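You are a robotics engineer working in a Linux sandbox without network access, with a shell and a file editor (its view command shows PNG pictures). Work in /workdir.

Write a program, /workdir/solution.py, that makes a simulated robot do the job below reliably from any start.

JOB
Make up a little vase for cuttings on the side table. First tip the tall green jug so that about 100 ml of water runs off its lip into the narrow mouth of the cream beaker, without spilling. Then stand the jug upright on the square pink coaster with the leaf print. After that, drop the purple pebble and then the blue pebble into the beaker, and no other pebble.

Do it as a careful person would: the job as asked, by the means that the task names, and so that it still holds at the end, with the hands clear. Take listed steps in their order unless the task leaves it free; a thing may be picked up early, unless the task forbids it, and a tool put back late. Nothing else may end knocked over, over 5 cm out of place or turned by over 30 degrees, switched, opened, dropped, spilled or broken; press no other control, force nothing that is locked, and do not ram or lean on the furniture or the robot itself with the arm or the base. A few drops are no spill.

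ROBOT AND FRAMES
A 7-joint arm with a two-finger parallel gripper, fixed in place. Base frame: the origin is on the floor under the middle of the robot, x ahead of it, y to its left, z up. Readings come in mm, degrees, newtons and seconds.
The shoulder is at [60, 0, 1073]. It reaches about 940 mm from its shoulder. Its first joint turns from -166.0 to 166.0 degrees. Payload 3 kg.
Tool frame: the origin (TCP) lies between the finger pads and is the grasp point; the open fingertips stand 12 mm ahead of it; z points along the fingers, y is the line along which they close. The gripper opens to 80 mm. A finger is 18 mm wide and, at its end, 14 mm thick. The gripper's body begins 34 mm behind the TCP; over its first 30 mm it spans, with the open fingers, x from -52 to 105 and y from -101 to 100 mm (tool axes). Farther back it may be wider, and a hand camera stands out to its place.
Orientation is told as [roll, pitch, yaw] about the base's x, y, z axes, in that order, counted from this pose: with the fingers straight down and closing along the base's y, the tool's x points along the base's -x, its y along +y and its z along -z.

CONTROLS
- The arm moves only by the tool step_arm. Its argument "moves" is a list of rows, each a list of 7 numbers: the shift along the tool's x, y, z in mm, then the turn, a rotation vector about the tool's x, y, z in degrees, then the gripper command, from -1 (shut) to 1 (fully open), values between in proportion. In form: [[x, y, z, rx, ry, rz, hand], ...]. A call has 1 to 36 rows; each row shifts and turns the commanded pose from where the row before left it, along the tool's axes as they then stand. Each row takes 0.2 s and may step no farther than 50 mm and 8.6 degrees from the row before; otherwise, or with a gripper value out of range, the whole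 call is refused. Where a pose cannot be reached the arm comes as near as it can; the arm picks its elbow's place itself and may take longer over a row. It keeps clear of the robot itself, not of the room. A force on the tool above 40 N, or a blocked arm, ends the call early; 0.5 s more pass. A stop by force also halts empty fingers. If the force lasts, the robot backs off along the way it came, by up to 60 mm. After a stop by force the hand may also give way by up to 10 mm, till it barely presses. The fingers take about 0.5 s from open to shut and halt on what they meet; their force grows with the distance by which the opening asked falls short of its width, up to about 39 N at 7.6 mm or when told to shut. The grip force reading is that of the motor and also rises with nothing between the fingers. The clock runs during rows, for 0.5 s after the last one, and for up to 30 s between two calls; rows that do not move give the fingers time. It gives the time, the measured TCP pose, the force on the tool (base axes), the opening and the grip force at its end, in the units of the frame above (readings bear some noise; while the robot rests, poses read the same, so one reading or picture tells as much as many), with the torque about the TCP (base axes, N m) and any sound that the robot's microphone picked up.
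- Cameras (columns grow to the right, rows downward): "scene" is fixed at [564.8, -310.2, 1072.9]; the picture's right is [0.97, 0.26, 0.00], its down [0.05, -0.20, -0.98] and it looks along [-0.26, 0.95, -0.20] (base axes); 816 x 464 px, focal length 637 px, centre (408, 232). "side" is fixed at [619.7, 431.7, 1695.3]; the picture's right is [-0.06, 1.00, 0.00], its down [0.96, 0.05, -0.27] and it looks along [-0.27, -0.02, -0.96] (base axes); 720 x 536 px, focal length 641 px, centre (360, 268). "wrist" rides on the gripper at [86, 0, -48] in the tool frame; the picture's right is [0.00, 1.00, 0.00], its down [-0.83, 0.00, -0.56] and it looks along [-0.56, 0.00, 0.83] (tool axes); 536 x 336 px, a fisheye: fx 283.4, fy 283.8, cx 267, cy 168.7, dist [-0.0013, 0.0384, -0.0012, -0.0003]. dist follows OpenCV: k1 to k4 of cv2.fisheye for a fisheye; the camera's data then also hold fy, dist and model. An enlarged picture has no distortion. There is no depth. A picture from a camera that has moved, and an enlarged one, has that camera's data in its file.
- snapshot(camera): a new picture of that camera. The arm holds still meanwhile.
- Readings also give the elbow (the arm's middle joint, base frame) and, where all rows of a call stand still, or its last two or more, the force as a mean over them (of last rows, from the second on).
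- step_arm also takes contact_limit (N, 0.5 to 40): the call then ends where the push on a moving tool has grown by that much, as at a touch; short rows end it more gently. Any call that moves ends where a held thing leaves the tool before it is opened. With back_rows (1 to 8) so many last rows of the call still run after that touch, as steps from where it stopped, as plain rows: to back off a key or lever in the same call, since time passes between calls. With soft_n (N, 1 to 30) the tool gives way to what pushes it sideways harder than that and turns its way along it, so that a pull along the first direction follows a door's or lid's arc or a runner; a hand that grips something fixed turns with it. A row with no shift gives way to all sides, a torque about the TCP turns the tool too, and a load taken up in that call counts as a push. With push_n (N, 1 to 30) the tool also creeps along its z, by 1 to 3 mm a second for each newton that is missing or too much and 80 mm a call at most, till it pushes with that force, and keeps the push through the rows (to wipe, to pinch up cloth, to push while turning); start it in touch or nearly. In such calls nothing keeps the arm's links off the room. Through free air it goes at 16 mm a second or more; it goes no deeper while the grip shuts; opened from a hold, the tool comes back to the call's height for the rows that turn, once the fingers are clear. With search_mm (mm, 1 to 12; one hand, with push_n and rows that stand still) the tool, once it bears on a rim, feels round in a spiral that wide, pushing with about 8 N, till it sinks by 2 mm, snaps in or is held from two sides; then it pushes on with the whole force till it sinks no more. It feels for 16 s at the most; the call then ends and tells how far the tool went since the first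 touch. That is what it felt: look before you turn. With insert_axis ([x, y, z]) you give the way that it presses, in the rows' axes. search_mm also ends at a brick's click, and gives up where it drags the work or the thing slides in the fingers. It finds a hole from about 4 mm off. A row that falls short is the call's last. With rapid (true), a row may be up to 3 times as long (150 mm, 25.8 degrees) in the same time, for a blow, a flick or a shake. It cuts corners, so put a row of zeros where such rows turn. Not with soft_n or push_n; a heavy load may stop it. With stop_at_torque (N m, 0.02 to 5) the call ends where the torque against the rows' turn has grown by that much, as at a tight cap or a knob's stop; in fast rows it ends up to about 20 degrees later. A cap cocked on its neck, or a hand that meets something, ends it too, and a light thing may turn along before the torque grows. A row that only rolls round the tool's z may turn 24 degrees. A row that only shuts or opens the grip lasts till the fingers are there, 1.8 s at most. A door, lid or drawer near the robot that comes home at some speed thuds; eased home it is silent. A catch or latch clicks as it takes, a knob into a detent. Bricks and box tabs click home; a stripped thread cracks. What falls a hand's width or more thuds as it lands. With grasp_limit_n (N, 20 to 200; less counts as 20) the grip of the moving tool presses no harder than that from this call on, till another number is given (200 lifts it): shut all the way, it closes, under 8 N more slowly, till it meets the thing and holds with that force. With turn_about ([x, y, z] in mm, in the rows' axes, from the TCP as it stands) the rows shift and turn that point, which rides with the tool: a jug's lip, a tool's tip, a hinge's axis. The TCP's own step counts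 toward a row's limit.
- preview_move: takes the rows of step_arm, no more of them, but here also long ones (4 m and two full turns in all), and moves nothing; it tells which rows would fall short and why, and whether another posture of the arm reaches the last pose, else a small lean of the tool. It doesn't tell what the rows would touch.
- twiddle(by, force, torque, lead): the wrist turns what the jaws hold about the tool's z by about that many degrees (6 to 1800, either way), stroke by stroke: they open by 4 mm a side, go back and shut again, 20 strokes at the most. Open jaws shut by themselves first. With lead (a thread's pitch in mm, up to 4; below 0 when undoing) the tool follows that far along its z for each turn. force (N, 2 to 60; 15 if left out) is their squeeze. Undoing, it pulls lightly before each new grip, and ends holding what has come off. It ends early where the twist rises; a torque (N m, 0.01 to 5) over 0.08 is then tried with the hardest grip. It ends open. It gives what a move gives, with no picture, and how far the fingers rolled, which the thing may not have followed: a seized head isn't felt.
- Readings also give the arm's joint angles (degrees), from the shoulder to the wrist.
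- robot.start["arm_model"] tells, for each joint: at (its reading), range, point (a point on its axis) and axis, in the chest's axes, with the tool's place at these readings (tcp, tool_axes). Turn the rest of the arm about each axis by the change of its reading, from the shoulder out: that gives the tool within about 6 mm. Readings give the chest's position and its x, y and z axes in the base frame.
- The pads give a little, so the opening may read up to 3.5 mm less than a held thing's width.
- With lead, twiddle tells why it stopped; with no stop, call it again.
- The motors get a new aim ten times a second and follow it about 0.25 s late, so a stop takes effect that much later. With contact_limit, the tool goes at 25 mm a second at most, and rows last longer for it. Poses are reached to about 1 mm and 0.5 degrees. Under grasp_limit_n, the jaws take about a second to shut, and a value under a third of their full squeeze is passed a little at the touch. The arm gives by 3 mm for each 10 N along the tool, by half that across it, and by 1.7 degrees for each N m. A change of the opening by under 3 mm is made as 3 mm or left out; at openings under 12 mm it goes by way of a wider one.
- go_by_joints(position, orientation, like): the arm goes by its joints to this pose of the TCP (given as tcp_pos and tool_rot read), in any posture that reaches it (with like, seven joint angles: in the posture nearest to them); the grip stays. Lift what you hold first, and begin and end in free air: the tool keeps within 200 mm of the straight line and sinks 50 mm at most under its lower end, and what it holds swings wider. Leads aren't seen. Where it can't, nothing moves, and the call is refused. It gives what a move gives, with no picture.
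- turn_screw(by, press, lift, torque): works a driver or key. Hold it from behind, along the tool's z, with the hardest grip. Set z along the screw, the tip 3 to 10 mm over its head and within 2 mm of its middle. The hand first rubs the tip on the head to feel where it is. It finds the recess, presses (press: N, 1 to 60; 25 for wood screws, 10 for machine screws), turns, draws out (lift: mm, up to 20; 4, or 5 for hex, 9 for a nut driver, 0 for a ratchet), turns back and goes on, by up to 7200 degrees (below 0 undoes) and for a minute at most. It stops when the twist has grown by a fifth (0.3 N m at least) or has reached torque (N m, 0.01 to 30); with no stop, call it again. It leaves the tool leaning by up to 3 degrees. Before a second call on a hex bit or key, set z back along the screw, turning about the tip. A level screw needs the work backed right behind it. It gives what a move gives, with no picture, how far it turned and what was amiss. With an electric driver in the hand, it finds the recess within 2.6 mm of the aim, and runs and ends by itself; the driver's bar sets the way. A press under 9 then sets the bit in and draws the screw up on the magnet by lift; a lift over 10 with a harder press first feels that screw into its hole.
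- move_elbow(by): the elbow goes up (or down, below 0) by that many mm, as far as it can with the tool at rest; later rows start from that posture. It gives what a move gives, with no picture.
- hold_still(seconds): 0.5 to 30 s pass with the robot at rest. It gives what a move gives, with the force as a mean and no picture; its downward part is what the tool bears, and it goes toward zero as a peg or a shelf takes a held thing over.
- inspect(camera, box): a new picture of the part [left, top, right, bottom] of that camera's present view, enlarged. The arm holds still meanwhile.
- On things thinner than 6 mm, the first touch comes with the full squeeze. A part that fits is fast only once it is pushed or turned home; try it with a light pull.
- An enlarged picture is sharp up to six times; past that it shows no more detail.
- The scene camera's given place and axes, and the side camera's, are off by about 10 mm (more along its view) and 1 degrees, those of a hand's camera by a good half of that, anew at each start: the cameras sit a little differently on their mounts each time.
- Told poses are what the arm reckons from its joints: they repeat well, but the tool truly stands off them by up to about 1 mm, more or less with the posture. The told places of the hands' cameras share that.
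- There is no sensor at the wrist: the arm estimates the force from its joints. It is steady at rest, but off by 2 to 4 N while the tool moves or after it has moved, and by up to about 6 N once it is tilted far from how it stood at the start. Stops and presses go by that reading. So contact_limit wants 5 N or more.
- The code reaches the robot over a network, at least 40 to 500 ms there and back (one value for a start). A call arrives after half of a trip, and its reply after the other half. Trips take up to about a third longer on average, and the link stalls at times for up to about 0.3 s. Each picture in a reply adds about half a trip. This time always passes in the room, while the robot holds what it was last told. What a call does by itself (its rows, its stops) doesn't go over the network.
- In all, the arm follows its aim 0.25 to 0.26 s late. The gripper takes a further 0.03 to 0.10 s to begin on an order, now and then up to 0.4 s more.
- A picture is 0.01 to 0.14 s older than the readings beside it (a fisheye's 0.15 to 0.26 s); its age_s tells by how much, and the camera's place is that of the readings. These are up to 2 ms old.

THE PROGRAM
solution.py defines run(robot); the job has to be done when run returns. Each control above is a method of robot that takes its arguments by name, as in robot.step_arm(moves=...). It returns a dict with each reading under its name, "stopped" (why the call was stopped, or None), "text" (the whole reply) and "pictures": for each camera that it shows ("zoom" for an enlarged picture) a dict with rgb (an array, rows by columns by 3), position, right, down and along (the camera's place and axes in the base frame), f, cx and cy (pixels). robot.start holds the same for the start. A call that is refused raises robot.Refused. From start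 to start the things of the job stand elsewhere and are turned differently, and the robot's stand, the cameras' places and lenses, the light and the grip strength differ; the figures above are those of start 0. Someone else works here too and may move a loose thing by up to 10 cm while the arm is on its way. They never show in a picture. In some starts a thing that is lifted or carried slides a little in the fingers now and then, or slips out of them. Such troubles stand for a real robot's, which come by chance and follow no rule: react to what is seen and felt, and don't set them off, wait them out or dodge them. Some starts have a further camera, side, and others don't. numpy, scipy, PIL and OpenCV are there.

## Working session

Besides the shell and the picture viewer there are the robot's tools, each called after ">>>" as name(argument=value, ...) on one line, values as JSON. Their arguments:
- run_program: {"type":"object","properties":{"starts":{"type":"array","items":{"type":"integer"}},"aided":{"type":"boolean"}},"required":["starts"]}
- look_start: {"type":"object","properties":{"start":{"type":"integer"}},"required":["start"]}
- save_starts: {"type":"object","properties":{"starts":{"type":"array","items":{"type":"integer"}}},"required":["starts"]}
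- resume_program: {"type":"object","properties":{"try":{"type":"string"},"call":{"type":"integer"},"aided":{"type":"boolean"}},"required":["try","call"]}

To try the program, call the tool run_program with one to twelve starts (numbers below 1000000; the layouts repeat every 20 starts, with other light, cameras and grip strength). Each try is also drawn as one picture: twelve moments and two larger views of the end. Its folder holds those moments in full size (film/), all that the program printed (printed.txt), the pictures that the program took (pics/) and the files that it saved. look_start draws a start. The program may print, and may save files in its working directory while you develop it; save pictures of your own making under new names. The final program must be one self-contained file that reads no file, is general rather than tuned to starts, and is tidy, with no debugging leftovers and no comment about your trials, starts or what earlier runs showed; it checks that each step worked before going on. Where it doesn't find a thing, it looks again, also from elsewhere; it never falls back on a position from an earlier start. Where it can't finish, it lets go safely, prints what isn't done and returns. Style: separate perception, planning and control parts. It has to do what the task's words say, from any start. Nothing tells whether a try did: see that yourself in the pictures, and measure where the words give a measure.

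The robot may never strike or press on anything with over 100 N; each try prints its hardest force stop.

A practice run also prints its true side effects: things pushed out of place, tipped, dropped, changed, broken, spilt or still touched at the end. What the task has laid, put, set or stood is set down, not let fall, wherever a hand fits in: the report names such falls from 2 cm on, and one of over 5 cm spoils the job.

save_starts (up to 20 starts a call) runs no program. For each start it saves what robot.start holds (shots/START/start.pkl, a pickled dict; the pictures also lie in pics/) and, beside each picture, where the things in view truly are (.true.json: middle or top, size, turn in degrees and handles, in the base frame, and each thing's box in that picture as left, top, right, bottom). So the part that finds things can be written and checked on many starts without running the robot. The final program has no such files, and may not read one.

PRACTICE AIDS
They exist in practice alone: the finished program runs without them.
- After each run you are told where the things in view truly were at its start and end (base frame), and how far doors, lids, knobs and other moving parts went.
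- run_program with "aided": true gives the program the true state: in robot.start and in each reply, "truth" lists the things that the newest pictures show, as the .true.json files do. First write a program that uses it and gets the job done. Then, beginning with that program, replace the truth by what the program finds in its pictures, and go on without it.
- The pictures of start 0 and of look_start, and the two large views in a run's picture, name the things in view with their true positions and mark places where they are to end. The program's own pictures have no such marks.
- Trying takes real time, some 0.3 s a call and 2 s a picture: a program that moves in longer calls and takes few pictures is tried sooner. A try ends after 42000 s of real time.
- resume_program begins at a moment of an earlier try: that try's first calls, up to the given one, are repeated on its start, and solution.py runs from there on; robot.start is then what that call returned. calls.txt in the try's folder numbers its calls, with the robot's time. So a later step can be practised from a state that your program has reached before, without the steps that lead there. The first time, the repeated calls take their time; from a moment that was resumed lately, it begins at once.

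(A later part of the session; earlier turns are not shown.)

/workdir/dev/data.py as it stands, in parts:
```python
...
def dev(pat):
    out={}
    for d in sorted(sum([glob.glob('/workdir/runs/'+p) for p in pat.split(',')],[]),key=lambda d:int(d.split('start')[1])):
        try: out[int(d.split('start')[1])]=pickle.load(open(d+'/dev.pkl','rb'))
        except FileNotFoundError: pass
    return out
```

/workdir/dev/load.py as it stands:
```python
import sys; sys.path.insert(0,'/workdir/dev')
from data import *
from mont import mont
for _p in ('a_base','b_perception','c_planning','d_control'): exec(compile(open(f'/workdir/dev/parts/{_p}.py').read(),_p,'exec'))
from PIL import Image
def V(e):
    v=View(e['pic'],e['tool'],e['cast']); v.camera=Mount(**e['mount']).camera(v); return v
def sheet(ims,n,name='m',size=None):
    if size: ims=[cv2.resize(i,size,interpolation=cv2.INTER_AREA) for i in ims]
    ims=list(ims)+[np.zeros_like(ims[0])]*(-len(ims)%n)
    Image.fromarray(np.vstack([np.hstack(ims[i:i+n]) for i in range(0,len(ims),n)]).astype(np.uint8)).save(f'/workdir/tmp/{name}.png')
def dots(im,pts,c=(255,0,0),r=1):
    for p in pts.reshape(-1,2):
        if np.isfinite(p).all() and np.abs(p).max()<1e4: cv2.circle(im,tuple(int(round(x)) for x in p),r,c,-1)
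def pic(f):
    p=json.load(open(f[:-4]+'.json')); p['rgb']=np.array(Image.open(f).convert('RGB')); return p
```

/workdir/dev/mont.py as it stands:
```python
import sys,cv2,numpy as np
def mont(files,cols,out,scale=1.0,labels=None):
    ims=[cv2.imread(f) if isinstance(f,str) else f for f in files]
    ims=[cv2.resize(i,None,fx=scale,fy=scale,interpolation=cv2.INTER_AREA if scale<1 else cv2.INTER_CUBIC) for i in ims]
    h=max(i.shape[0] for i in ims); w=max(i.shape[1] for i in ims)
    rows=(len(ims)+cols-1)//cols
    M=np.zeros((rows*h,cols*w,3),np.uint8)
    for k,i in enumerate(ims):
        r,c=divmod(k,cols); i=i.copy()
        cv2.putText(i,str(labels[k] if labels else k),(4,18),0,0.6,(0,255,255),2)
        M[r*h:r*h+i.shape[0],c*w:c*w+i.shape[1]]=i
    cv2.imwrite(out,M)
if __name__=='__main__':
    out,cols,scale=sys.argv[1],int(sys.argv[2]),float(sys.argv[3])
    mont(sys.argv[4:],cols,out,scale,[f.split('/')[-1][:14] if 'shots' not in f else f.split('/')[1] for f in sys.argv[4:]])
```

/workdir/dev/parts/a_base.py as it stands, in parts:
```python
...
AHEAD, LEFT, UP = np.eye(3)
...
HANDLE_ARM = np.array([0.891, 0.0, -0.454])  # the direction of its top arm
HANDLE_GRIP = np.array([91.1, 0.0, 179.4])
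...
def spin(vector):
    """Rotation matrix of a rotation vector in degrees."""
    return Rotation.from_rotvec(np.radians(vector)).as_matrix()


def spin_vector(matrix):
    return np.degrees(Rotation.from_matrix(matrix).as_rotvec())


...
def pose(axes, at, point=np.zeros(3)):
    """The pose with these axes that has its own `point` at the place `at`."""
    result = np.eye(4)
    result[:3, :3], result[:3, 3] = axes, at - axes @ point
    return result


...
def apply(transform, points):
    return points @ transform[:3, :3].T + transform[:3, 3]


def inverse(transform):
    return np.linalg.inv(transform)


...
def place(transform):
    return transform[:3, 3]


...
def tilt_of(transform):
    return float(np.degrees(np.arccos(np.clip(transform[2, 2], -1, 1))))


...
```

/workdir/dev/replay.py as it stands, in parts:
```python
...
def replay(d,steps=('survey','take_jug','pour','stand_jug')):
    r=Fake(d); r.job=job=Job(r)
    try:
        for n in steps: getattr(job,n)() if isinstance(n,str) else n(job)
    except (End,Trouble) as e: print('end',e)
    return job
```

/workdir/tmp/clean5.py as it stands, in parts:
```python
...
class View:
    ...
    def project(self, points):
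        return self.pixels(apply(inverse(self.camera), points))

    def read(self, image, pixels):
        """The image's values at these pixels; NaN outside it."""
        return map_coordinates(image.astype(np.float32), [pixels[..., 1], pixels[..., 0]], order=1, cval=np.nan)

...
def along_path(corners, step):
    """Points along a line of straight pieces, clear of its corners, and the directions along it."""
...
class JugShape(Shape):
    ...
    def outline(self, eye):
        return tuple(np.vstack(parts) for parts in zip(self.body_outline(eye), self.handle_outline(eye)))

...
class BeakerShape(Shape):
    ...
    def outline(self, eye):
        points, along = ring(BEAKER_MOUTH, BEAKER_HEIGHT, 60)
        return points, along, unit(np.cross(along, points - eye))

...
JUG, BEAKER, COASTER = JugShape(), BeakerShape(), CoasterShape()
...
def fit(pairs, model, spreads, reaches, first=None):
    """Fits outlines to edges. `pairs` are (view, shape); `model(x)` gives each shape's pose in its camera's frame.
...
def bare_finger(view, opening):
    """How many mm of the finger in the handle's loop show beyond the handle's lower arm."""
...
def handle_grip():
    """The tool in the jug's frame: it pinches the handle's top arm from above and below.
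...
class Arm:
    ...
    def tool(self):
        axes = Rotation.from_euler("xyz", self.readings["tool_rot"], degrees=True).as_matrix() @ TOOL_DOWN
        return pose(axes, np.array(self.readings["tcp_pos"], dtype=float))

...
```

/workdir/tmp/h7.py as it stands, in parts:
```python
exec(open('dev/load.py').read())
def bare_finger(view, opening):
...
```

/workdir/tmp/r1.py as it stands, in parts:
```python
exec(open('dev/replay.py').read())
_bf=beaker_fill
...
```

```bash
cd /workdir; md5sum solution.py tmp/clean5.py; cat runs/158_start735/calls.txt | tail -28; ls runs/158_start735/pics | tail -30; tail -60 runs/158_start727/calls.txt
```

```text
56e6b56a50c2412258fc14e539bf3530  solution.py
56e6b56a50c2412258fc14e539bf3530  tmp/clean5.py
33 41.5 s hold_still
34 41.6 s snapshot
35 42.7 s step_arm
36 43.8 s hold_still
37 43.9 s snapshot
38 45.0 s step_arm
39 46.0 s hold_still
40 46.1 s snapshot
41 47.8 s step_arm
42 48.9 s hold_still
43 49.0 s snapshot
44 50.0 s step_arm
45 52.0 s step_arm
46 53.1 s hold_still
47 53.2 s snapshot
48 55.7 s step_arm
49 56.8 s hold_still
50 56.8 s snapshot
51 59.3 s step_arm
52 62.7 s step_arm
53 63.8 s hold_still
54 63.8 s snapshot
55 65.0 s hold_still
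56 65.1 s snapshot
57 71.5 s step_arm
58 73.2 s step_arm
59 74.8 s step_arm
60 75.8 s step_arm
015_wrist.json
015_wrist.png
019_wrist.json
019_wrist.png
022_wrist.json
022_wrist.png
026_wrist.json
026_wrist.png
029_wrist.json
029_wrist.png
030_zoom.json
030_zoom.png
034_wrist.json
034_wrist.png
040_wrist.json
040_wrist.png
044_wrist.json
044_wrist.png
047_wrist.json
047_wrist.png
051_wrist.json
051_wrist.png
055_wrist.json
055_wrist.png
059_wrist.json
059_wrist.png
064_wrist.json
064_wrist.png
066_wrist.json
066_wrist.png
217 372.4 s step_arm
218 373.7 s hold_still
219 374.1 s snapshot
220 380.0 s step_arm
221 381.4 s hold_still
222 381.7 s snapshot
223 385.0 s step_arm
224 388.9 s step_arm
225 390.2 s hold_still
226 390.6 s snapshot
227 391.2 s inspect
228 395.3 s step_arm
229 396.6 s hold_still
230 397.0 s snapshot
231 399.9 s step_arm
232 401.3 s hold_still
233 401.6 s snapshot
234 405.1 s step_arm
235 406.4 s hold_still
236 406.8 s snapshot
237 412.6 s step_arm
238 414.0 s hold_still
239 414.4 s snapshot
240 417.7 s step_arm
241 421.7 s step_arm
242 423.0 s hold_still
243 423.4 s snapshot
244 424.0 s inspect
245 428.9 s step_arm
246 430.2 s hold_still
247 430.6 s snapshot
248 438.1 s step_arm
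249 439.5 s hold_still
250 439.8 s snapshot
251 442.5 s step_arm
252 445.7 s step_arm
253 448.4 s step_arm
254 449.7 s hold_still
255 450.1 s snapshot
256 451.6 s step_arm
257 453.5 s step_arm
258 455.4 s step_arm
259 457.1 s step_arm
260 460.5 s go_by_joints
261 462.9 s step_arm
262 464.3 s hold_still
263 464.6 s snapshot
264 467.1 s step_arm
265 468.5 s hold_still
266 468.8 s snapshot
267 470.8 s step_arm
268 472.1 s hold_still
269 472.5 s snapshot
270 475.6 s step_arm
271 476.9 s hold_still
272 477.2 s snapshot
273 483.2 s step_arm
274 484.6 s hold_still
275 484.9 s snapshot
276 486.3 s step_arm
```

View /workdir/runs/158_start735/film.png

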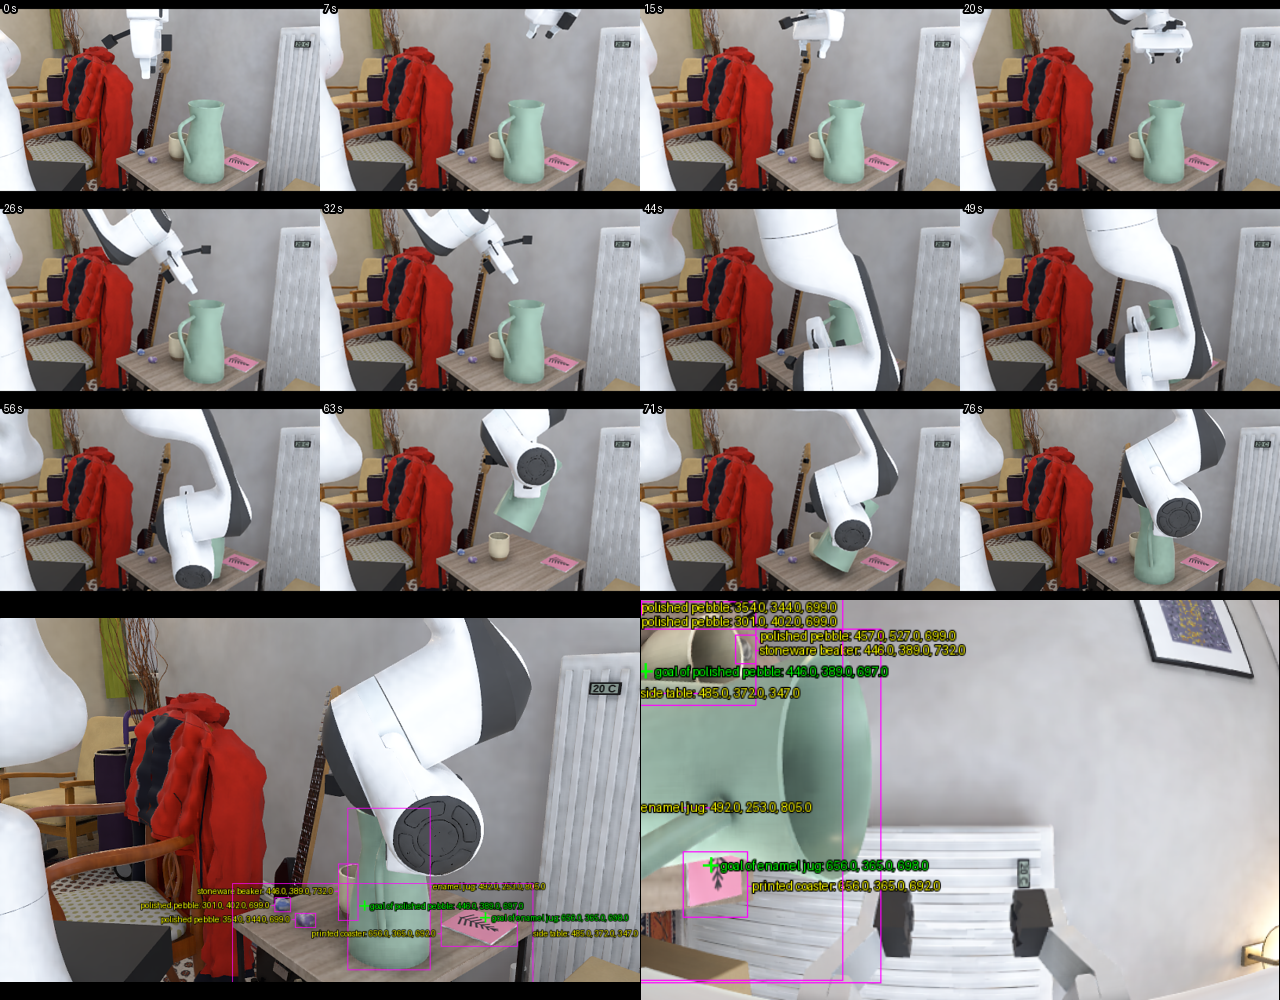

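>>> save_starts(starts=[724,725,726,727,728,729,730,731,732,733,734,735])

```text
shots/724: start.pkl, pics/000_scene.true.json, pics/000_wrist.true.json, pics/000_side.true.json
shots/725: start.pkl, pics/000_scene.true.json, pics/000_wrist.true.json, pics/000_side.true.json
shots/726: start.pkl, pics/000_scene.true.json, pics/000_wrist.true.json, pics/000_side.true.json
shots/727: start.pkl, pics/000_scene.true.json, pics/000_wrist.true.json, pics/000_side.true.json
shots/728: start.pkl, pics/000_scene.true.json, pics/000_wrist.true.json, pics/000_side.true.json
shots/729: start.pkl, pics/000_scene.true.json, pics/000_wrist.true.json, pics/000_side.true.json
shots/730: start.pkl, pics/000_scene.true.json, pics/000_wrist.true.json, pics/000_side.true.json
shots/731: start.pkl, pics/000_scene.true.json, pics/000_wrist.true.json, pics/000_side.true.json
shots/732: start.pkl, pics/000_scene.true.json, pics/000_wrist.true.json, pics/000_side.true.json
shots/733: start.pkl, pics/000_scene.true.json, pics/000_wrist.true.json, pics/000_side.true.json
shots/734: start.pkl, pics/000_scene.true.json, pics/000_wrist.true.json, pics/000_side.true.json
shots/735: start.pkl, pics/000_scene.true.json, pics/000_wrist.true.json, pics/000_side.true.json
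```

```bash
cd /workdir; cat > tmp/r2.py <<'E'
exec(open('dev/replay.py').read())
_hj=held_jug; H=[]
def held_jug(v,h):
    r=_hj(v,h); H.append((v,h,*r)); return r
d=sys.argv[1]
j=replay('runs/'+d)
ims=[]
for v,h0,h,sh in H:
    sl=place(inverse(h))-place(inverse(handle_grip()@np.eye(4)))*0-HANDLE_GRIP
    rv=spin_vector((h@handle_grip())[:3,:3])
    print('share %.2f bite %.1f along %.1f left %.1f up %.1f'%(sh,bare_finger(v,12),sl@HANDLE_ARM,sl@LEFT,sl@np.cross(HANDLE_ARM,LEFT)),rv,'tilt %.0f'%tilt_of(v.tool@h))
    jj=v.tool@h; p=JUG.outline(apply(inverse(jj),place(v.camera)))[0]
    im=v.rgb.copy(); dots(im,v.project(apply(jj,p))); ims.append(im)
a,b=int(sys.argv[2]),int(sys.argv[3])
sheet(ims[a:b],3)
E
python3 tmp/r2.py 158_start735 0 9
```

```text
end the jug is not safely in the hand
share 0.79 bite 14.6 along 1.7 left -2.2 up 0.9 [0.4 0.1 0.4] tilt 0
share 0.79 bite 14.8 along 1.2 left -2.2 up 0.9 [0.7 0.2 0.5] tilt 14
share 0.30 bite 18.4 along -3.6 left 0.6 up 0.9 [-0.3  1.3 -0.2] tilt 29
```

View /workdir/tmp/m.png

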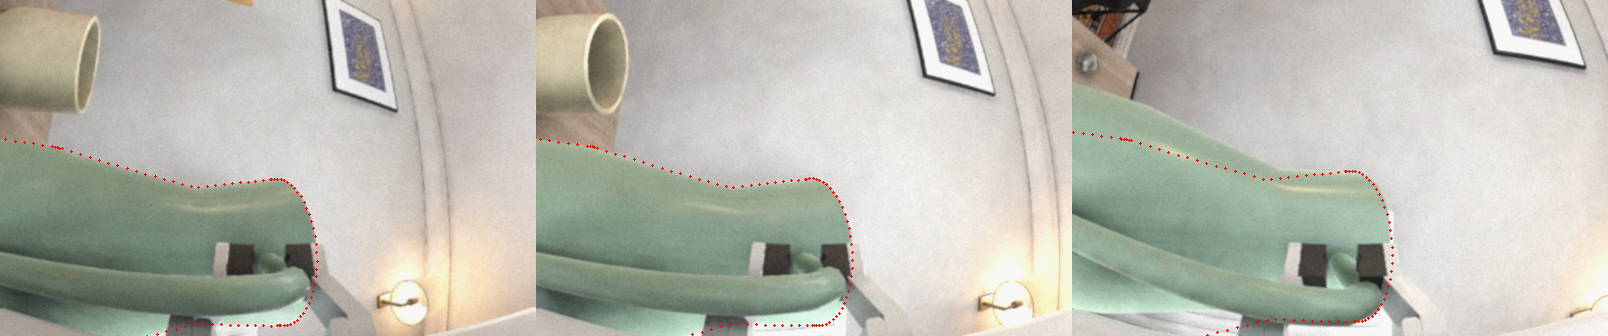

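```bash
cd /workdir; cat > tmp/r3.py <<'E'
exec(open('dev/replay.py').read())
_bf=bare_finger
def bare_finger(v,o):
    r=_bf(v,o); print(('open %.1f:' if o>30 else '%.0f')%r,end=' '); return r
for s in sys.argv[1:]:
    print(s,end=': '); j=replay('runs/'+s); print(flush=True)
E
(python3 tmp/r3.py $(cd runs; ls -d 158_start72*) > tmp/o1.txt 2>&1 &  python3 tmp/r3.py $(cd runs; ls -d 158_start73*) > tmp/o2.txt 2>&1; wait); cat tmp/o1.txt tmp/o2.txt; python3 tmp/r2.py 158_start727 0 12
```

```text
158_start724: open 14.8: 15 16 15 15 15 15 15 15 15 15 15 15 15 15 The beaker holds about 96 ml.
15 15 15 
158_start725: open 16.2: 16 17 17 17 17 16 16 16 16 16 16 16 16 16 The beaker holds about 101 ml.
16 16 16 
158_start726: open 16.4: 16 15 15 16 16 16 16 16 16 16 16 16 16 16 The beaker holds about 99 ml.
15 15 16 
158_start727: open 17.2: 16 16 16 17 16 The jug has slid in the fingers; taking it anew.
16 14 open 17.6: 16 16 16 6 The jug has slid in the fingers; taking it anew.
3 5 open 19.6: 15 15 9 8 The jug has slid in the fingers; taking it anew.
8 7 open 16.8: 16 16 14 15 15 15 14 15 15 14 10 10 10 10 The beaker holds about 100 ml.
10 3 end the green jug is not to be seen

158_start728: open 17.4: 16 16 16 16 16 16 16 16 16 17 16 17 17 16 The beaker holds about 107 ml.
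16 16 16 
158_start729: open 15.0: 16 16 15 16 16 16 16 15 15 15 15 16 15 15 The beaker holds about 97 ml.
16 15 16 
158_start730: open 16.8: 16 16 16 16 16 16 16 16 16 16 16 16 16 16 The beaker holds about 101 ml.
15 8 7 
158_start731: open 16.6: 16 16 16 16 16 15 16 16 end the jug is not safely in the hand

158_start732: open 13.0: 16 16 16 16 17 16 17 16 16 16 16 17 16 16 The beaker holds about 110 ml.
16 16 16 
158_start733: open 17.0: 15 15 15 15 15 15 15 15 15 15 15 15 15 15 The beaker holds about 108 ml.
15 15 15 
158_start734: open 15.4: 16 16 16 16 16 16 16 16 16 16 16 16 16 16 The beaker holds about 100 ml.
16 16 16 
158_start735: open 13.8: 15 15 end the jug is not safely in the hand

The jug has slid in the fingers; taking it anew.
The jug has slid in the fingers; taking it anew.
The jug has slid in the fingers; taking it anew.
The beaker holds about 100 ml.
end the green jug is not to be seen
share 0.82 bite 16.2 along -0.2 left -4.6 up -1.0 [-0.4  2.9  1.5] tilt 0
share 0.82 bite 16.2 along -0.2 left -4.9 up -1.0 [-0.6  3.3  2. ] tilt 15
share 0.84 bite 16.2 along -0.8 left -5.2 up -1.0 [-0.6  3.4  2. ] tilt 30
share 0.74 bite 16.6 along 2.3 left -5.4 up -1.0 [-1.9  3.4  1.4] tilt 73
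share 0.78 bite 16.2 along 5.3 left -5.7 up -1.0 [-2.2  3.7  0.9] tilt 74
share 0.82 bite 16.2 along 0.6 left -4.8 up -0.9 [-1.4  3.4  2.3] tilt 28
share 0.41 bite 13.8 along 4.8 left 5.2 up -0.2 [-2.1  7.6  3.5] tilt 6
share 0.82 bite 15.8 along -1.0 left -4.2 up -0.6 [-1.   2.8  1.4] tilt 0
share 0.81 bite 16.0 along -0.4 left -3.8 up -0.6 [-1.1  2.7  1.9] tilt 15
share 0.82 bite 16.0 along -0.4 left -4.0 up -0.6 [-1.   2.9  1.9] tilt 31
share 0.80 bite 5.6 along 6.1 left -1.8 up -0.2 [-6.2  0.6  5.5] tilt 73
share 0.71 bite 2.8 along 6.7 left 7.9 up 1.2 [-5.1  2.   6.5] tilt 28
share 0.65 bite 5.0 along 8.8 left 4.6 up 0.7 [-1.8  7.1  8.8] tilt 10
share 0.83 bite 15.4 along -1.1 left -3.2 up -0.5 [-0.9  3.   1.3] tilt 0
share 0.84 bite 15.4 along -0.4 left -3.5 up -0.5 [-0.8  3.2  1.7] tilt 15
share 0.65 bite 8.8 along -2.2 left 2.1 up -0.2 [-1.1  5.3  2.5] tilt 31
share 0.64 bite 7.8 along -0.4 left 2.3 up -0.1 [-4.9  5.   0.3] tilt 70
share 0.64 bite 8.2 along -0.8 left 4.7 up 0.1 [-3.2  4.8  4.1] tilt 29
share 0.60 bite 7.4 along -2.5 left 9.7 up 0.7 [0.7 9.4 7.2] tilt 11
share 0.77 bite 16.2 along -0.4 left 0.2 up -0.5 [0.2 0.2 0.3] tilt 0
share 0.83 bite 16.0 along -0.7 left -3.5 up -0.6 [-0.5  2.3  1.6] tilt 14
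share 0.81 bite 14.4 along 1.7 left -4.3 up -0.6 [-1.  3.  2.] tilt 30
share 0.78 bite 15.0 along 6.5 left -4.5 up -0.5 [-2.3  2.9  1.1] tilt 72
share 0.76 bite 14.6 along 7.8 left -4.4 up -0.5 [-2.4  2.9  0.9] tilt 74
share 0.76 bite 14.6 along 7.0 left -4.4 up -0.5 [-2.3  2.9  0.9] tilt 74
share 0.79 bite 14.4 along 1.0 left -4.6 up -0.5 [-1.7  3.   1.7] tilt 84
share 0.81 bite 14.6 along 3.7 left -4.9 up -0.5 [-2.1  3.   1.2] tilt 80
share 0.77 bite 14.8 along 6.4 left -5.2 up -0.5 [-2.5  2.9  0.9] tilt 73
share 0.77 bite 14.4 along 7.0 left -5.1 up -0.4 [-2.4  3.1  0.8] tilt 74
share 0.85 bite 9.8 along 6.8 left -5.8 up -0.5 [-2.1  2.7  1.1] tilt 75
share 0.82 bite 9.8 along 4.4 left -5.6 up -0.5 [-1.9  2.7  1.3] tilt 86
share 0.82 bite 9.8 along 2.8 left -5.6 up -0.5 [-1.8  2.6  1.3] tilt 85
share 0.77 bite 10.0 along 5.8 left -5.1 up -0.4 [-2.6  2.5  1.5] tilt 74
share 0.83 bite 9.6 along 4.2 left -4.2 up -0.4 [-2.6  2.7  2. ] tilt 75
share 0.84 bite 3.4 along 10.4 left -2.8 up -0.4 [-4.1  0.6  6.9] tilt 29
share 0.09 bite 7.4 along 12.0 left 0.4 up -0.1 [-3.7  3.2  5.2] tilt 5
```

View /workdir/runs/158_start727/film.png

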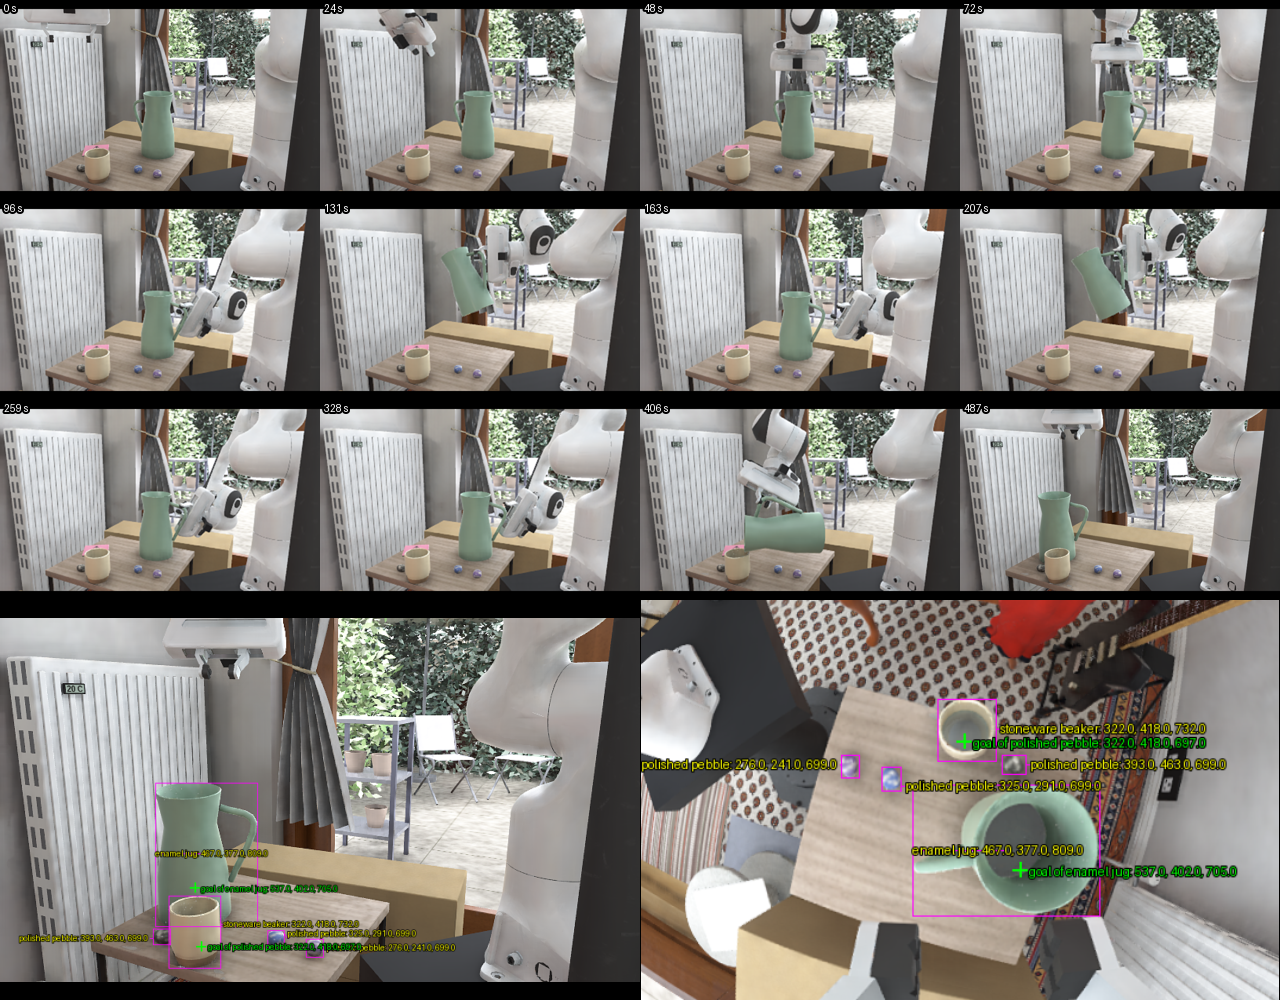

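```bash
cd /workdir; sed -i 's/^a,b=.*/pickle.dump([(v,h0) for v,h0,_,_ in H],open("tmp\/H%s.pkl"%d[-3:],"wb"))/; s/^sheet(ims.*/sheet([ims[int(i)] for i in sys.argv[2:]],3)/' tmp/r2.py; python3 tmp/r2.py 158_start735 0 > /dev/null;  python3 tmp/r2.py 158_start731 0 | tail -4;  python3 tmp/r2.py 158_start727 5 6 10 11 12 18 33 34 35 > /dev/null
```

```text
share 0.88 bite 15.4 along -3.1 left -0.5 up -0.8 [-3.1 -0.4 -4.3] tilt 72
share 0.81 bite 15.8 along 0.5 left -0.3 up -0.9 [ 0.4 -0.6  0.2] tilt 32
share 0.84 bite 16.4 along -2.0 left -0.5 up -0.7 [ 2.6 -0.9  2.9] tilt 9
share 0.02 bite 19.6 along -3.0 left 0.5 up -0.6 [ 1.2 -0.6  1.8] tilt 119
```

View /workdir/tmp/m.png

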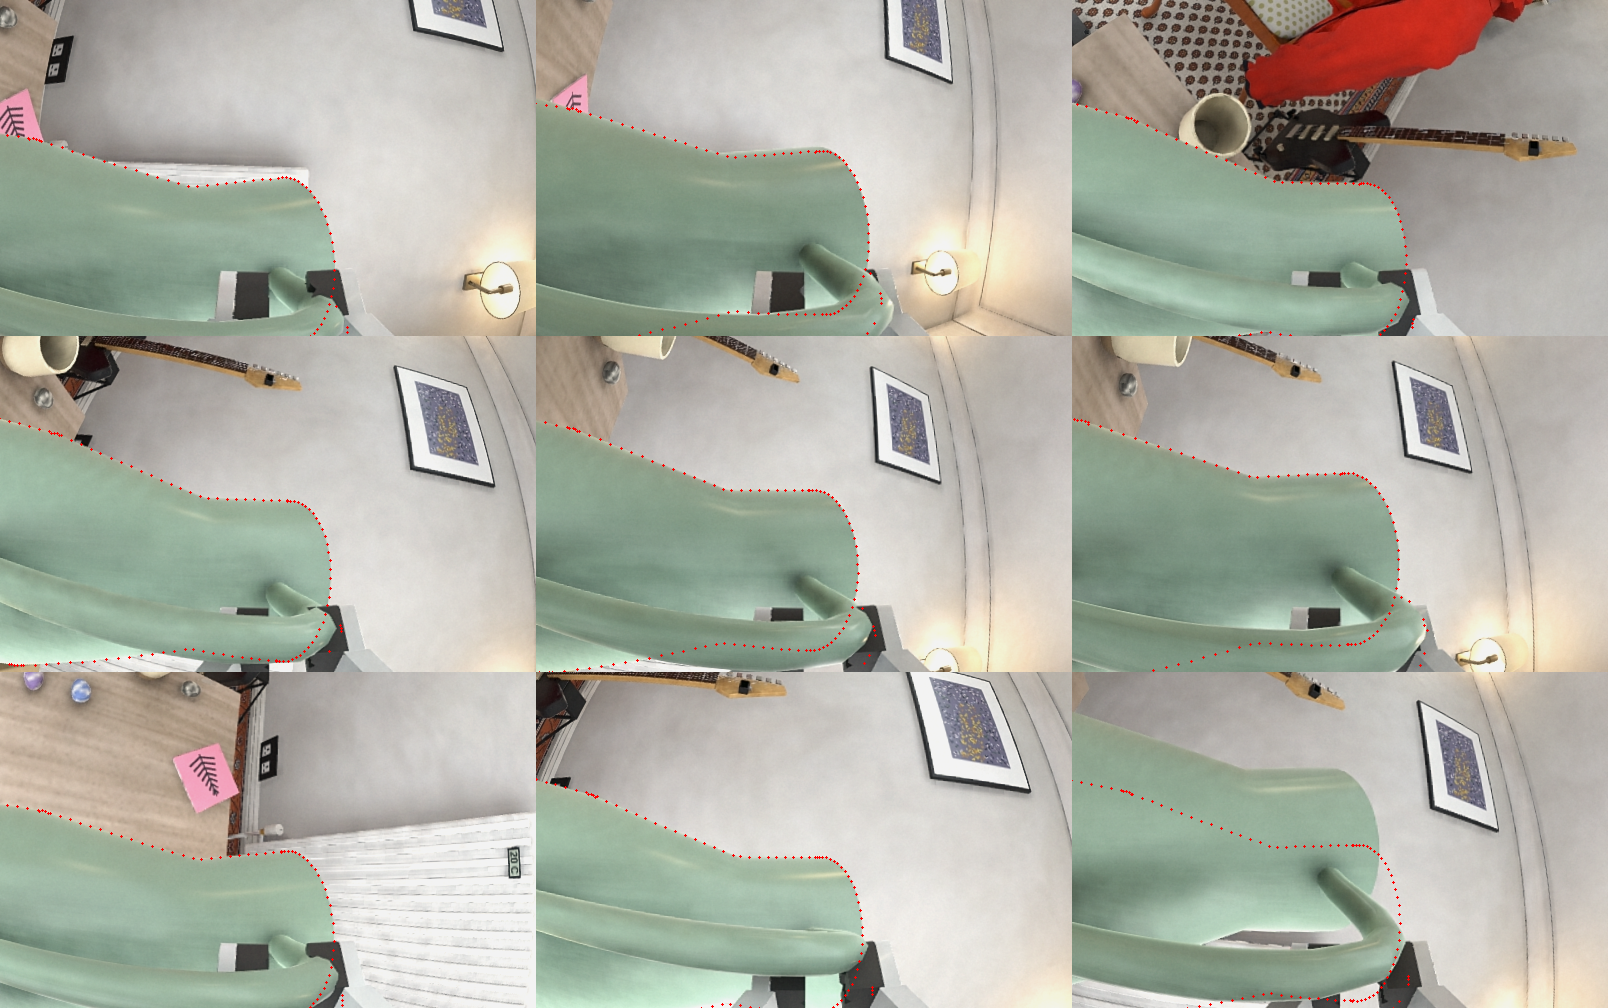

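```bash
cd /workdir; ls runs/158_start734/pics/*.png | tail -24 | xargs -n1 basename | tr '\n' ' '; python3 - <<'E'
exec(open('dev/load.py').read())
fs=sorted(glob.glob('runs/158_start734/pics/*.png'))
z=[f for f in fs if 'zoom' in f][-5:-2]
i=fs.index(z[0]); j=fs.index(z[1])
sheet([pic(f)['rgb'] for f in [fs[i-2],z[0],fs[i+1],fs[j-2],z[1],z[2]]],3,size=(536,400))
E
```

```text
132_wrist.png 136_wrist.png 142_wrist.png 152_wrist.png 156_wrist.png 159_wrist.png 162_wrist.png 171_wrist.png 174_wrist.png 178_wrist.png 179_zoom.png 183_wrist.png 186_wrist.png 189_wrist.png 197_wrist.png 200_wrist.png 205_wrist.png 206_zoom.png 209_wrist.png 210_zoom.png 214_wrist.png 215_zoom.png 218_wrist.png 219_zoom.png 
```

View /workdir/tmp/m.png

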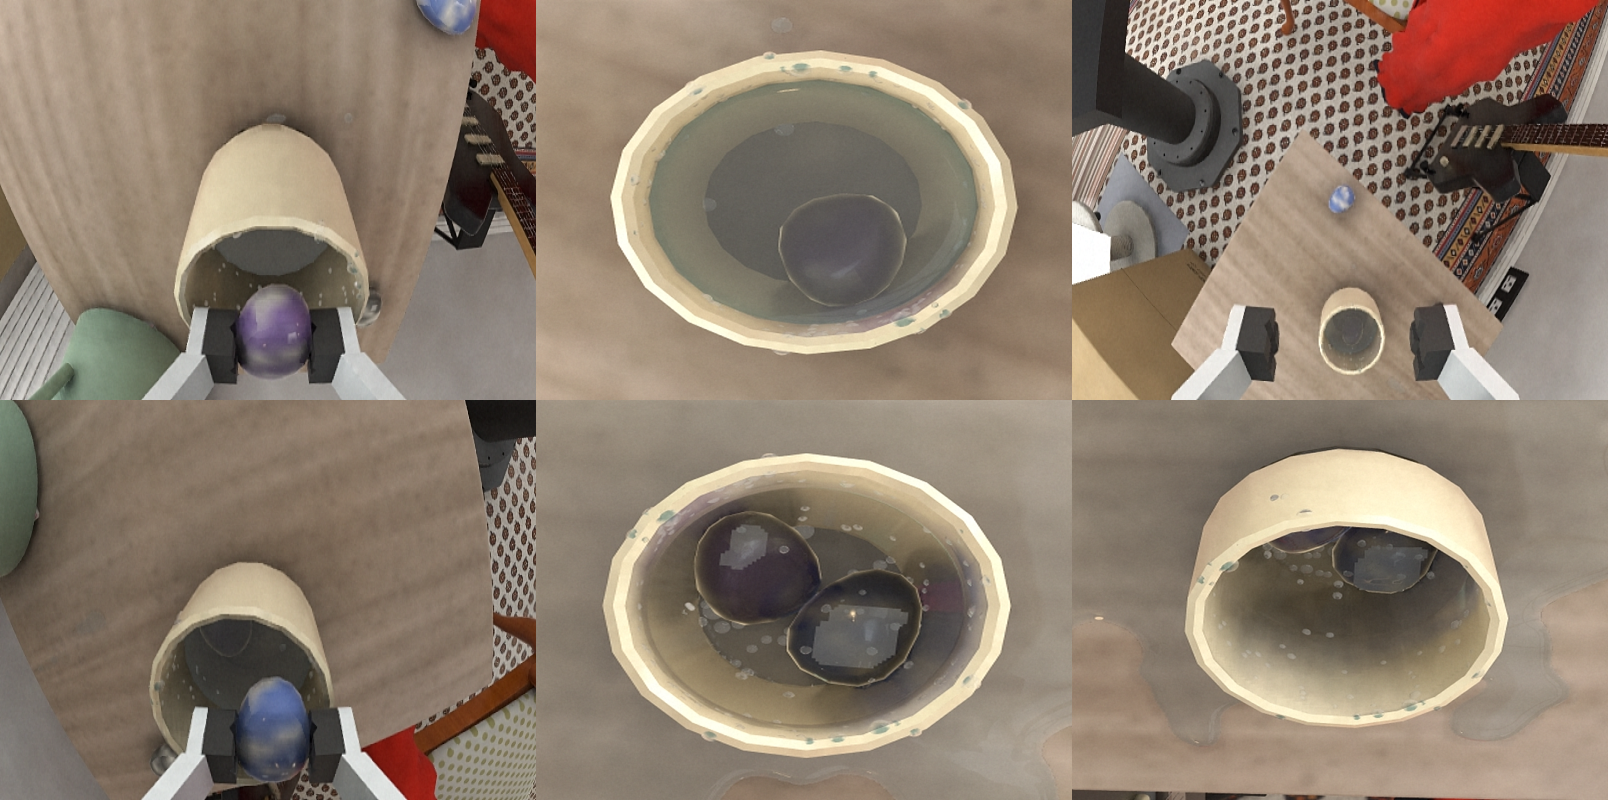

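```bash
cd /workdir; cat > tmp/r4.py <<'E'
exec(open('dev/load.py').read())
# first zoom straight down into the beaker with a pebble
out=[]
for d in sorted(glob.glob('runs/142_*')+glob.glob('runs/15[268]_*')):
    fs=[f for f in sorted(glob.glob(d+'/pics/*.png')) if '/000_' not in f]
    for i,f in enumerate(fs):
        if 'zoom' in f and i>20:
            p=pic(f)
            if p['along'][2]<-0.985: out.append((d,f)); break
print(len(out))
ims=[]
for d,f in out:
    im=cv2.resize(pic(f)['rgb'],(200,200),interpolation=cv2.INTER_AREA).astype(np.float32); g=im[60:140,60:140]; im=np.clip((im-g.mean())*2.2+128,0,255).astype(np.uint8)
    cv2.putText(im,d.split('start')[1],(2,14),0,0.5,(255,0,0),2); ims.append(im)
sheet(ims,8)
E
python3 tmp/r4.py
```

```text
44
```

View /workdir/tmp/m.png

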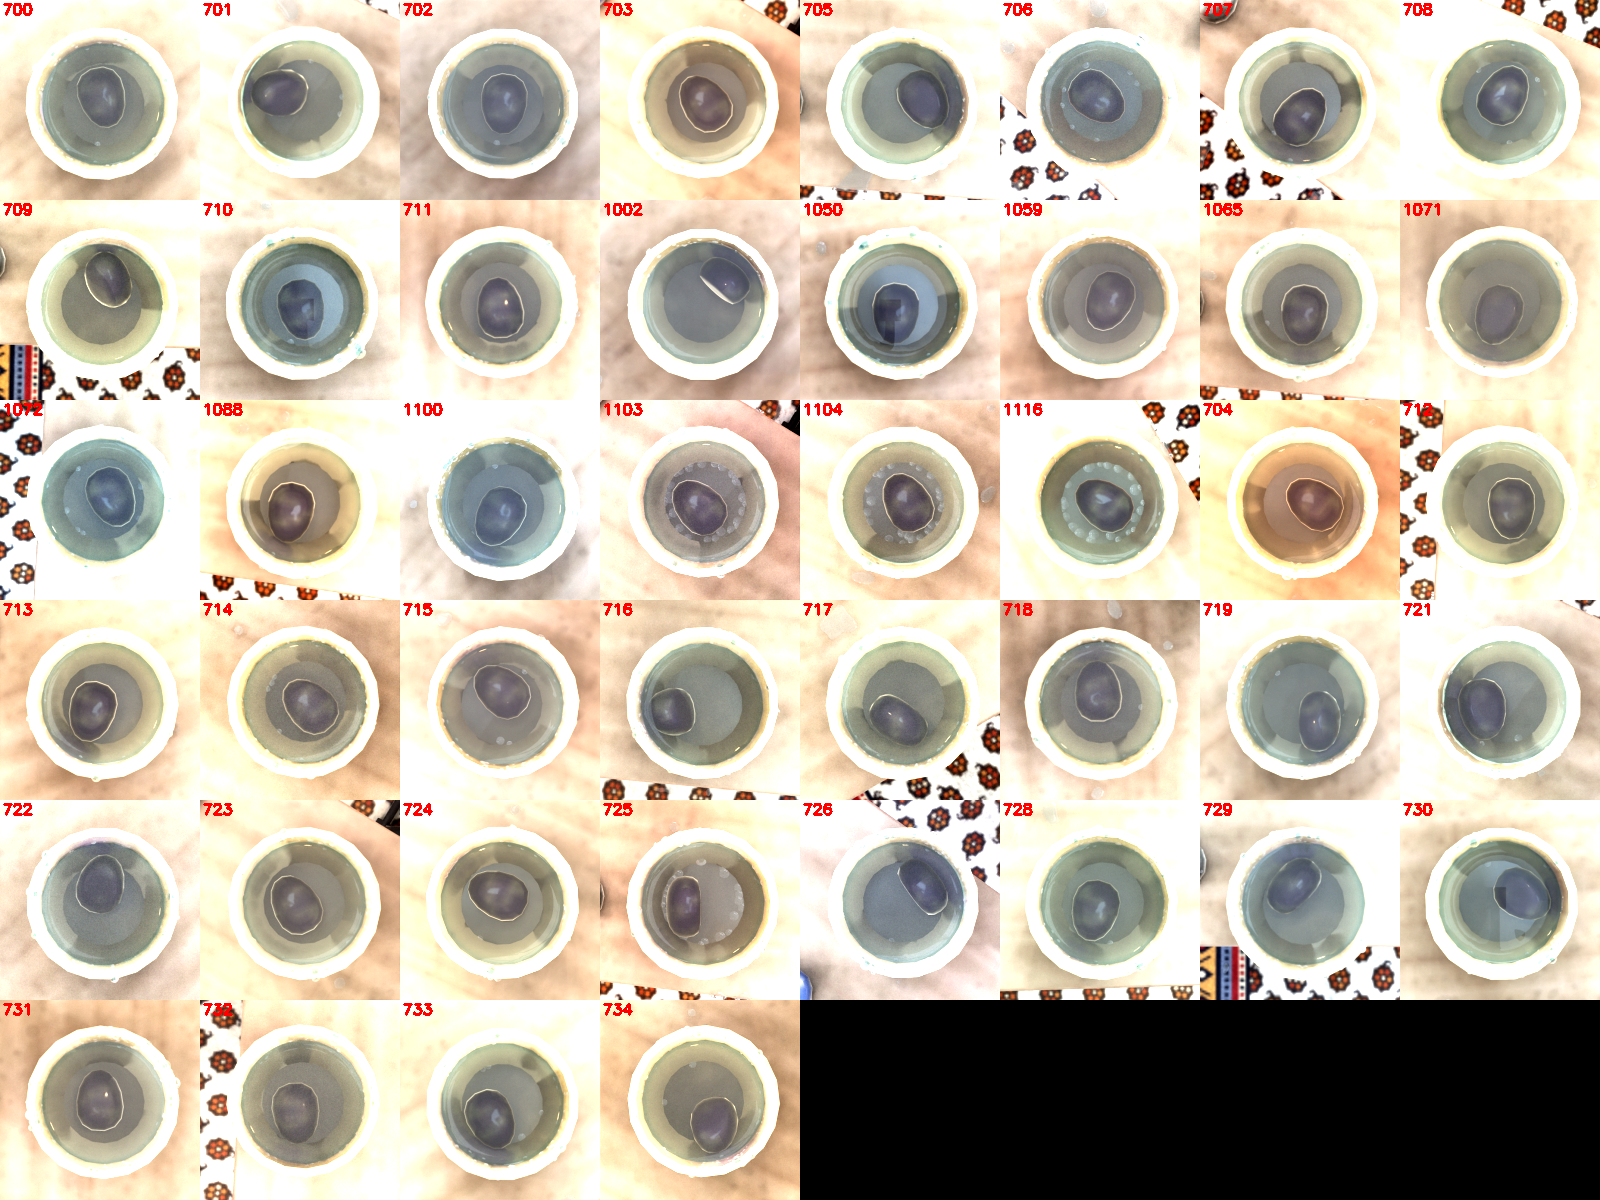

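```bash
cd /workdir; cat > tmp/f1.py <<'E'
exec(open('dev/load.py').read())
import time
def held_jug2(view, held):
    tool = inverse(view.camera) @ view.tool

    def fitted(start):
        def slipped(x):
            return pose(spin(x[:3]), x[3:]) @ start

        x, (share,) = fit([(view, JUG)], lambda x: [tool @ slipped(x)], [3, 3, 3, 3, 0.15, 3], (24, 14, 8, 4, 2, 2, 2))
        return slipped(x), share

    best = fitted(held)
    if best[1] < 0.6:
        res=[(fitted(pose(spin(held[:3, :3] @ (UP * yaw + HANDLE_ARM * roll)), np.zeros(3)) @ held),yaw,roll) for yaw in (-30,-15,0,15,30) for roll in (-12,0,12)]
        print([(y,r,round(f[1],2)) for f,y,r in res])
        best=max([best]+[r[0] for r in res],key=lambda f:f[1])
    return best
C=[]
H=pickle.load(open('tmp/H727.pkl','rb')); C+=[H[6],H[35],H[18]]
C+=[pickle.load(open('tmp/H735.pkl','rb'))[2]]
for d in ('055_start319','032_start36','031_start0'):
    L,N=pickle.load(open(f'runs/{d}/dev.pkl','rb')); es=[e for e in L if e['tag'].endswith('check_hold')]
    for e in es[-2:-1] if d[-3:]=='319' else es[-2:]: C.append((V(e),e['held'])); print(d,e['opening'])
ims=[]
for v,h0 in C:
    t=time.time(); h,sh=held_jug2(v,h0)
    sl=place(inverse(h))-HANDLE_GRIP; rv=spin_vector((handle_grip()@h)[:3,:3])
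    print('share %.2f bite %.1f along %.1f left %.1f'%(sh,bare_finger(v,12),sl@HANDLE_ARM,sl@LEFT),rv,'tilt %.0f'%tilt_of(v.tool@h),'%.1fs'%(time.time()-t))
    jj=v.tool@h; p=JUG.outline(apply(inverse(jj),place(v.camera)))[0]
    im=v.rgb.copy(); dots(im,v.project(apply(jj,p))); dots(im,v.project(apply(jj,along_path(JUG.handle,5)[0])),(0,0,255),2); ims.append(im)
sheet(ims,3)
E
python3 tmp/f1.py
```

```text
055_start319 13.9
032_start36 13.9
032_start36 0.0
031_start0 14.0
031_start0 14.0
[(-30, -12, np.float64(0.07)), (-30, 0, np.float64(0.04)), (-30, 12, np.float64(0.07)), (-15, -12, np.float64(0.2)), (-15, 0, np.float64(0.05)), (-15, 12, np.float64(0.07)), (0, -12, np.float64(0.4)), (0, 0, np.float64(0.39)), (0, 12, np.float64(0.21)), (15, -12, np.float64(0.61)), (15, 0, np.float64(0.63)), (15, 12, np.float64(0.65)), (30, -12, np.float64(0.03)), (30, 0, np.float64(0.61)), (30, 12, np.float64(0.62))]
share 0.65 bite 13.8 along -3.4 left 5.5 [ 0.7 -3.2  9.1] tilt 8 0.9s
[(-30, -12, np.float64(0.29)), (-30, 0, np.float64(0.31)), (-30, 12, np.float64(0.28)), (-15, -12, np.float64(0.12)), (-15, 0, np.float64(0.16)), (-15, 12, np.float64(0.16)), (0, -12, np.float64(0.22)), (0, 0, np.float64(0.16)), (0, 12, np.float64(0.24)), (15, -12, np.float64(0.09)), (15, 0, np.float64(0.13)), (15, 12, np.float64(0.14)), (30, -12, np.float64(0.1)), (30, 0, np.float64(0.71)), (30, 12, np.float64(0.75))]
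share 0.75 bite 7.4 along 16.6 left 9.6 [  2.8 -13.   24.5] tilt 20 0.9s
[(-30, -12, np.float64(0.05)), (-30, 0, np.float64(0.07)), (-30, 12, np.float64(0.13)), (-15, -12, np.float64(0.37)), (-15, 0, np.float64(0.03)), (-15, 12, np.float64(0.14)), (0, -12, np.float64(0.58)), (0, 0, np.float64(0.59)), (0, 12, np.float64(0.14)), (15, -12, np.float64(0.59)), (15, 0, np.float64(0.58)), (15, 12, np.float64(0.59)), (30, -12, np.float64(0.06)), (30, 0, np.float64(0.12)), (30, 12, np.float64(0.12))]
share 0.59 bite 7.4 along -2.3 left 9.5 [ 0.2 -5.6 10.6] tilt 11 0.9s
[(-30, -12, np.float64(0.02)), (-30, 0, np.float64(0.12)), (-30, 12, np.float64(0.11)), (-15, -12, np.float64(0.22)), (-15, 0, np.float64(0.17)), (-15, 12, np.float64(0.12)), (0, -12, np.float64(0.7)), (0, 0, np.float64(0.3)), (0, 12, np.float64(0.29)), (15, -12, np.float64(0.66)), (15, 0, np.float64(0.67)), (15, 12, np.float64(0.26)), (30, -12, np.float64(0.11)), (30, 0, np.float64(0.13)), (30, 12, np.float64(0.12))]
share 0.70 bite 18.4 along -0.8 left -0.8 [-8.2 -0.9  6.4] tilt 31 0.9s
[(-30, -12, np.float64(0.04)), (-30, 0, np.float64(0.0)), (-30, 12, np.float64(0.05)), (-15, -12, np.float64(0.22)), (-15, 0, np.float64(0.14)), (-15, 12, np.float64(0.09)), (0, -12, np.float64(0.29)), (0, 0, np.float64(0.29)), (0, 12, np.float64(0.27)), (15, -12, np.float64(0.19)), (15, 0, np.float64(0.33)), (15, 12, np.float64(0.73)), (30, -12, np.float64(0.03)), (30, 0, np.float64(0.03)), (30, 12, np.float64(0.71))]
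share 0.73 bite 22.2 along -1.6 left -7.4 [-11.1 -15.   12.5] tilt 21 0.9s
share 0.83 bite 1.6 along 12.1 left 2.0 [-8.  10.  -0.1] tilt 69 0.1s
[(-30, -12, np.float64(0.0)), (-30, 0, np.float64(0.0)), (-30, 12, np.float64(0.0)), (-15, -12, np.float64(0.0)), (-15, 0, np.float64(0.01)), (-15, 12, np.float64(0.02)), (0, -12, np.float64(0.03)), (0, 0, np.float64(0.01)), (0, 12, np.float64(0.01)), (15, -12, np.float64(0.02)), (15, 0, np.float64(0.02)), (15, 12, np.float64(0.02)), (30, -12, np.float64(0.01)), (30, 0, np.float64(0.01)), (30, 12, np.float64(0.02))]
share 0.03 bite 9.4 along 13.0 left 2.4 [-17.4   4.7   6.1] tilt 33 0.9s
share 0.95 bite 19.2 along -4.7 left -2.3 [-0.6  5.9 -1. ] tilt 74 0.1s
share 0.95 bite 18.6 along -3.5 left -3.2 [-0.3  6.6 -1.6] tilt 80 0.1s
```

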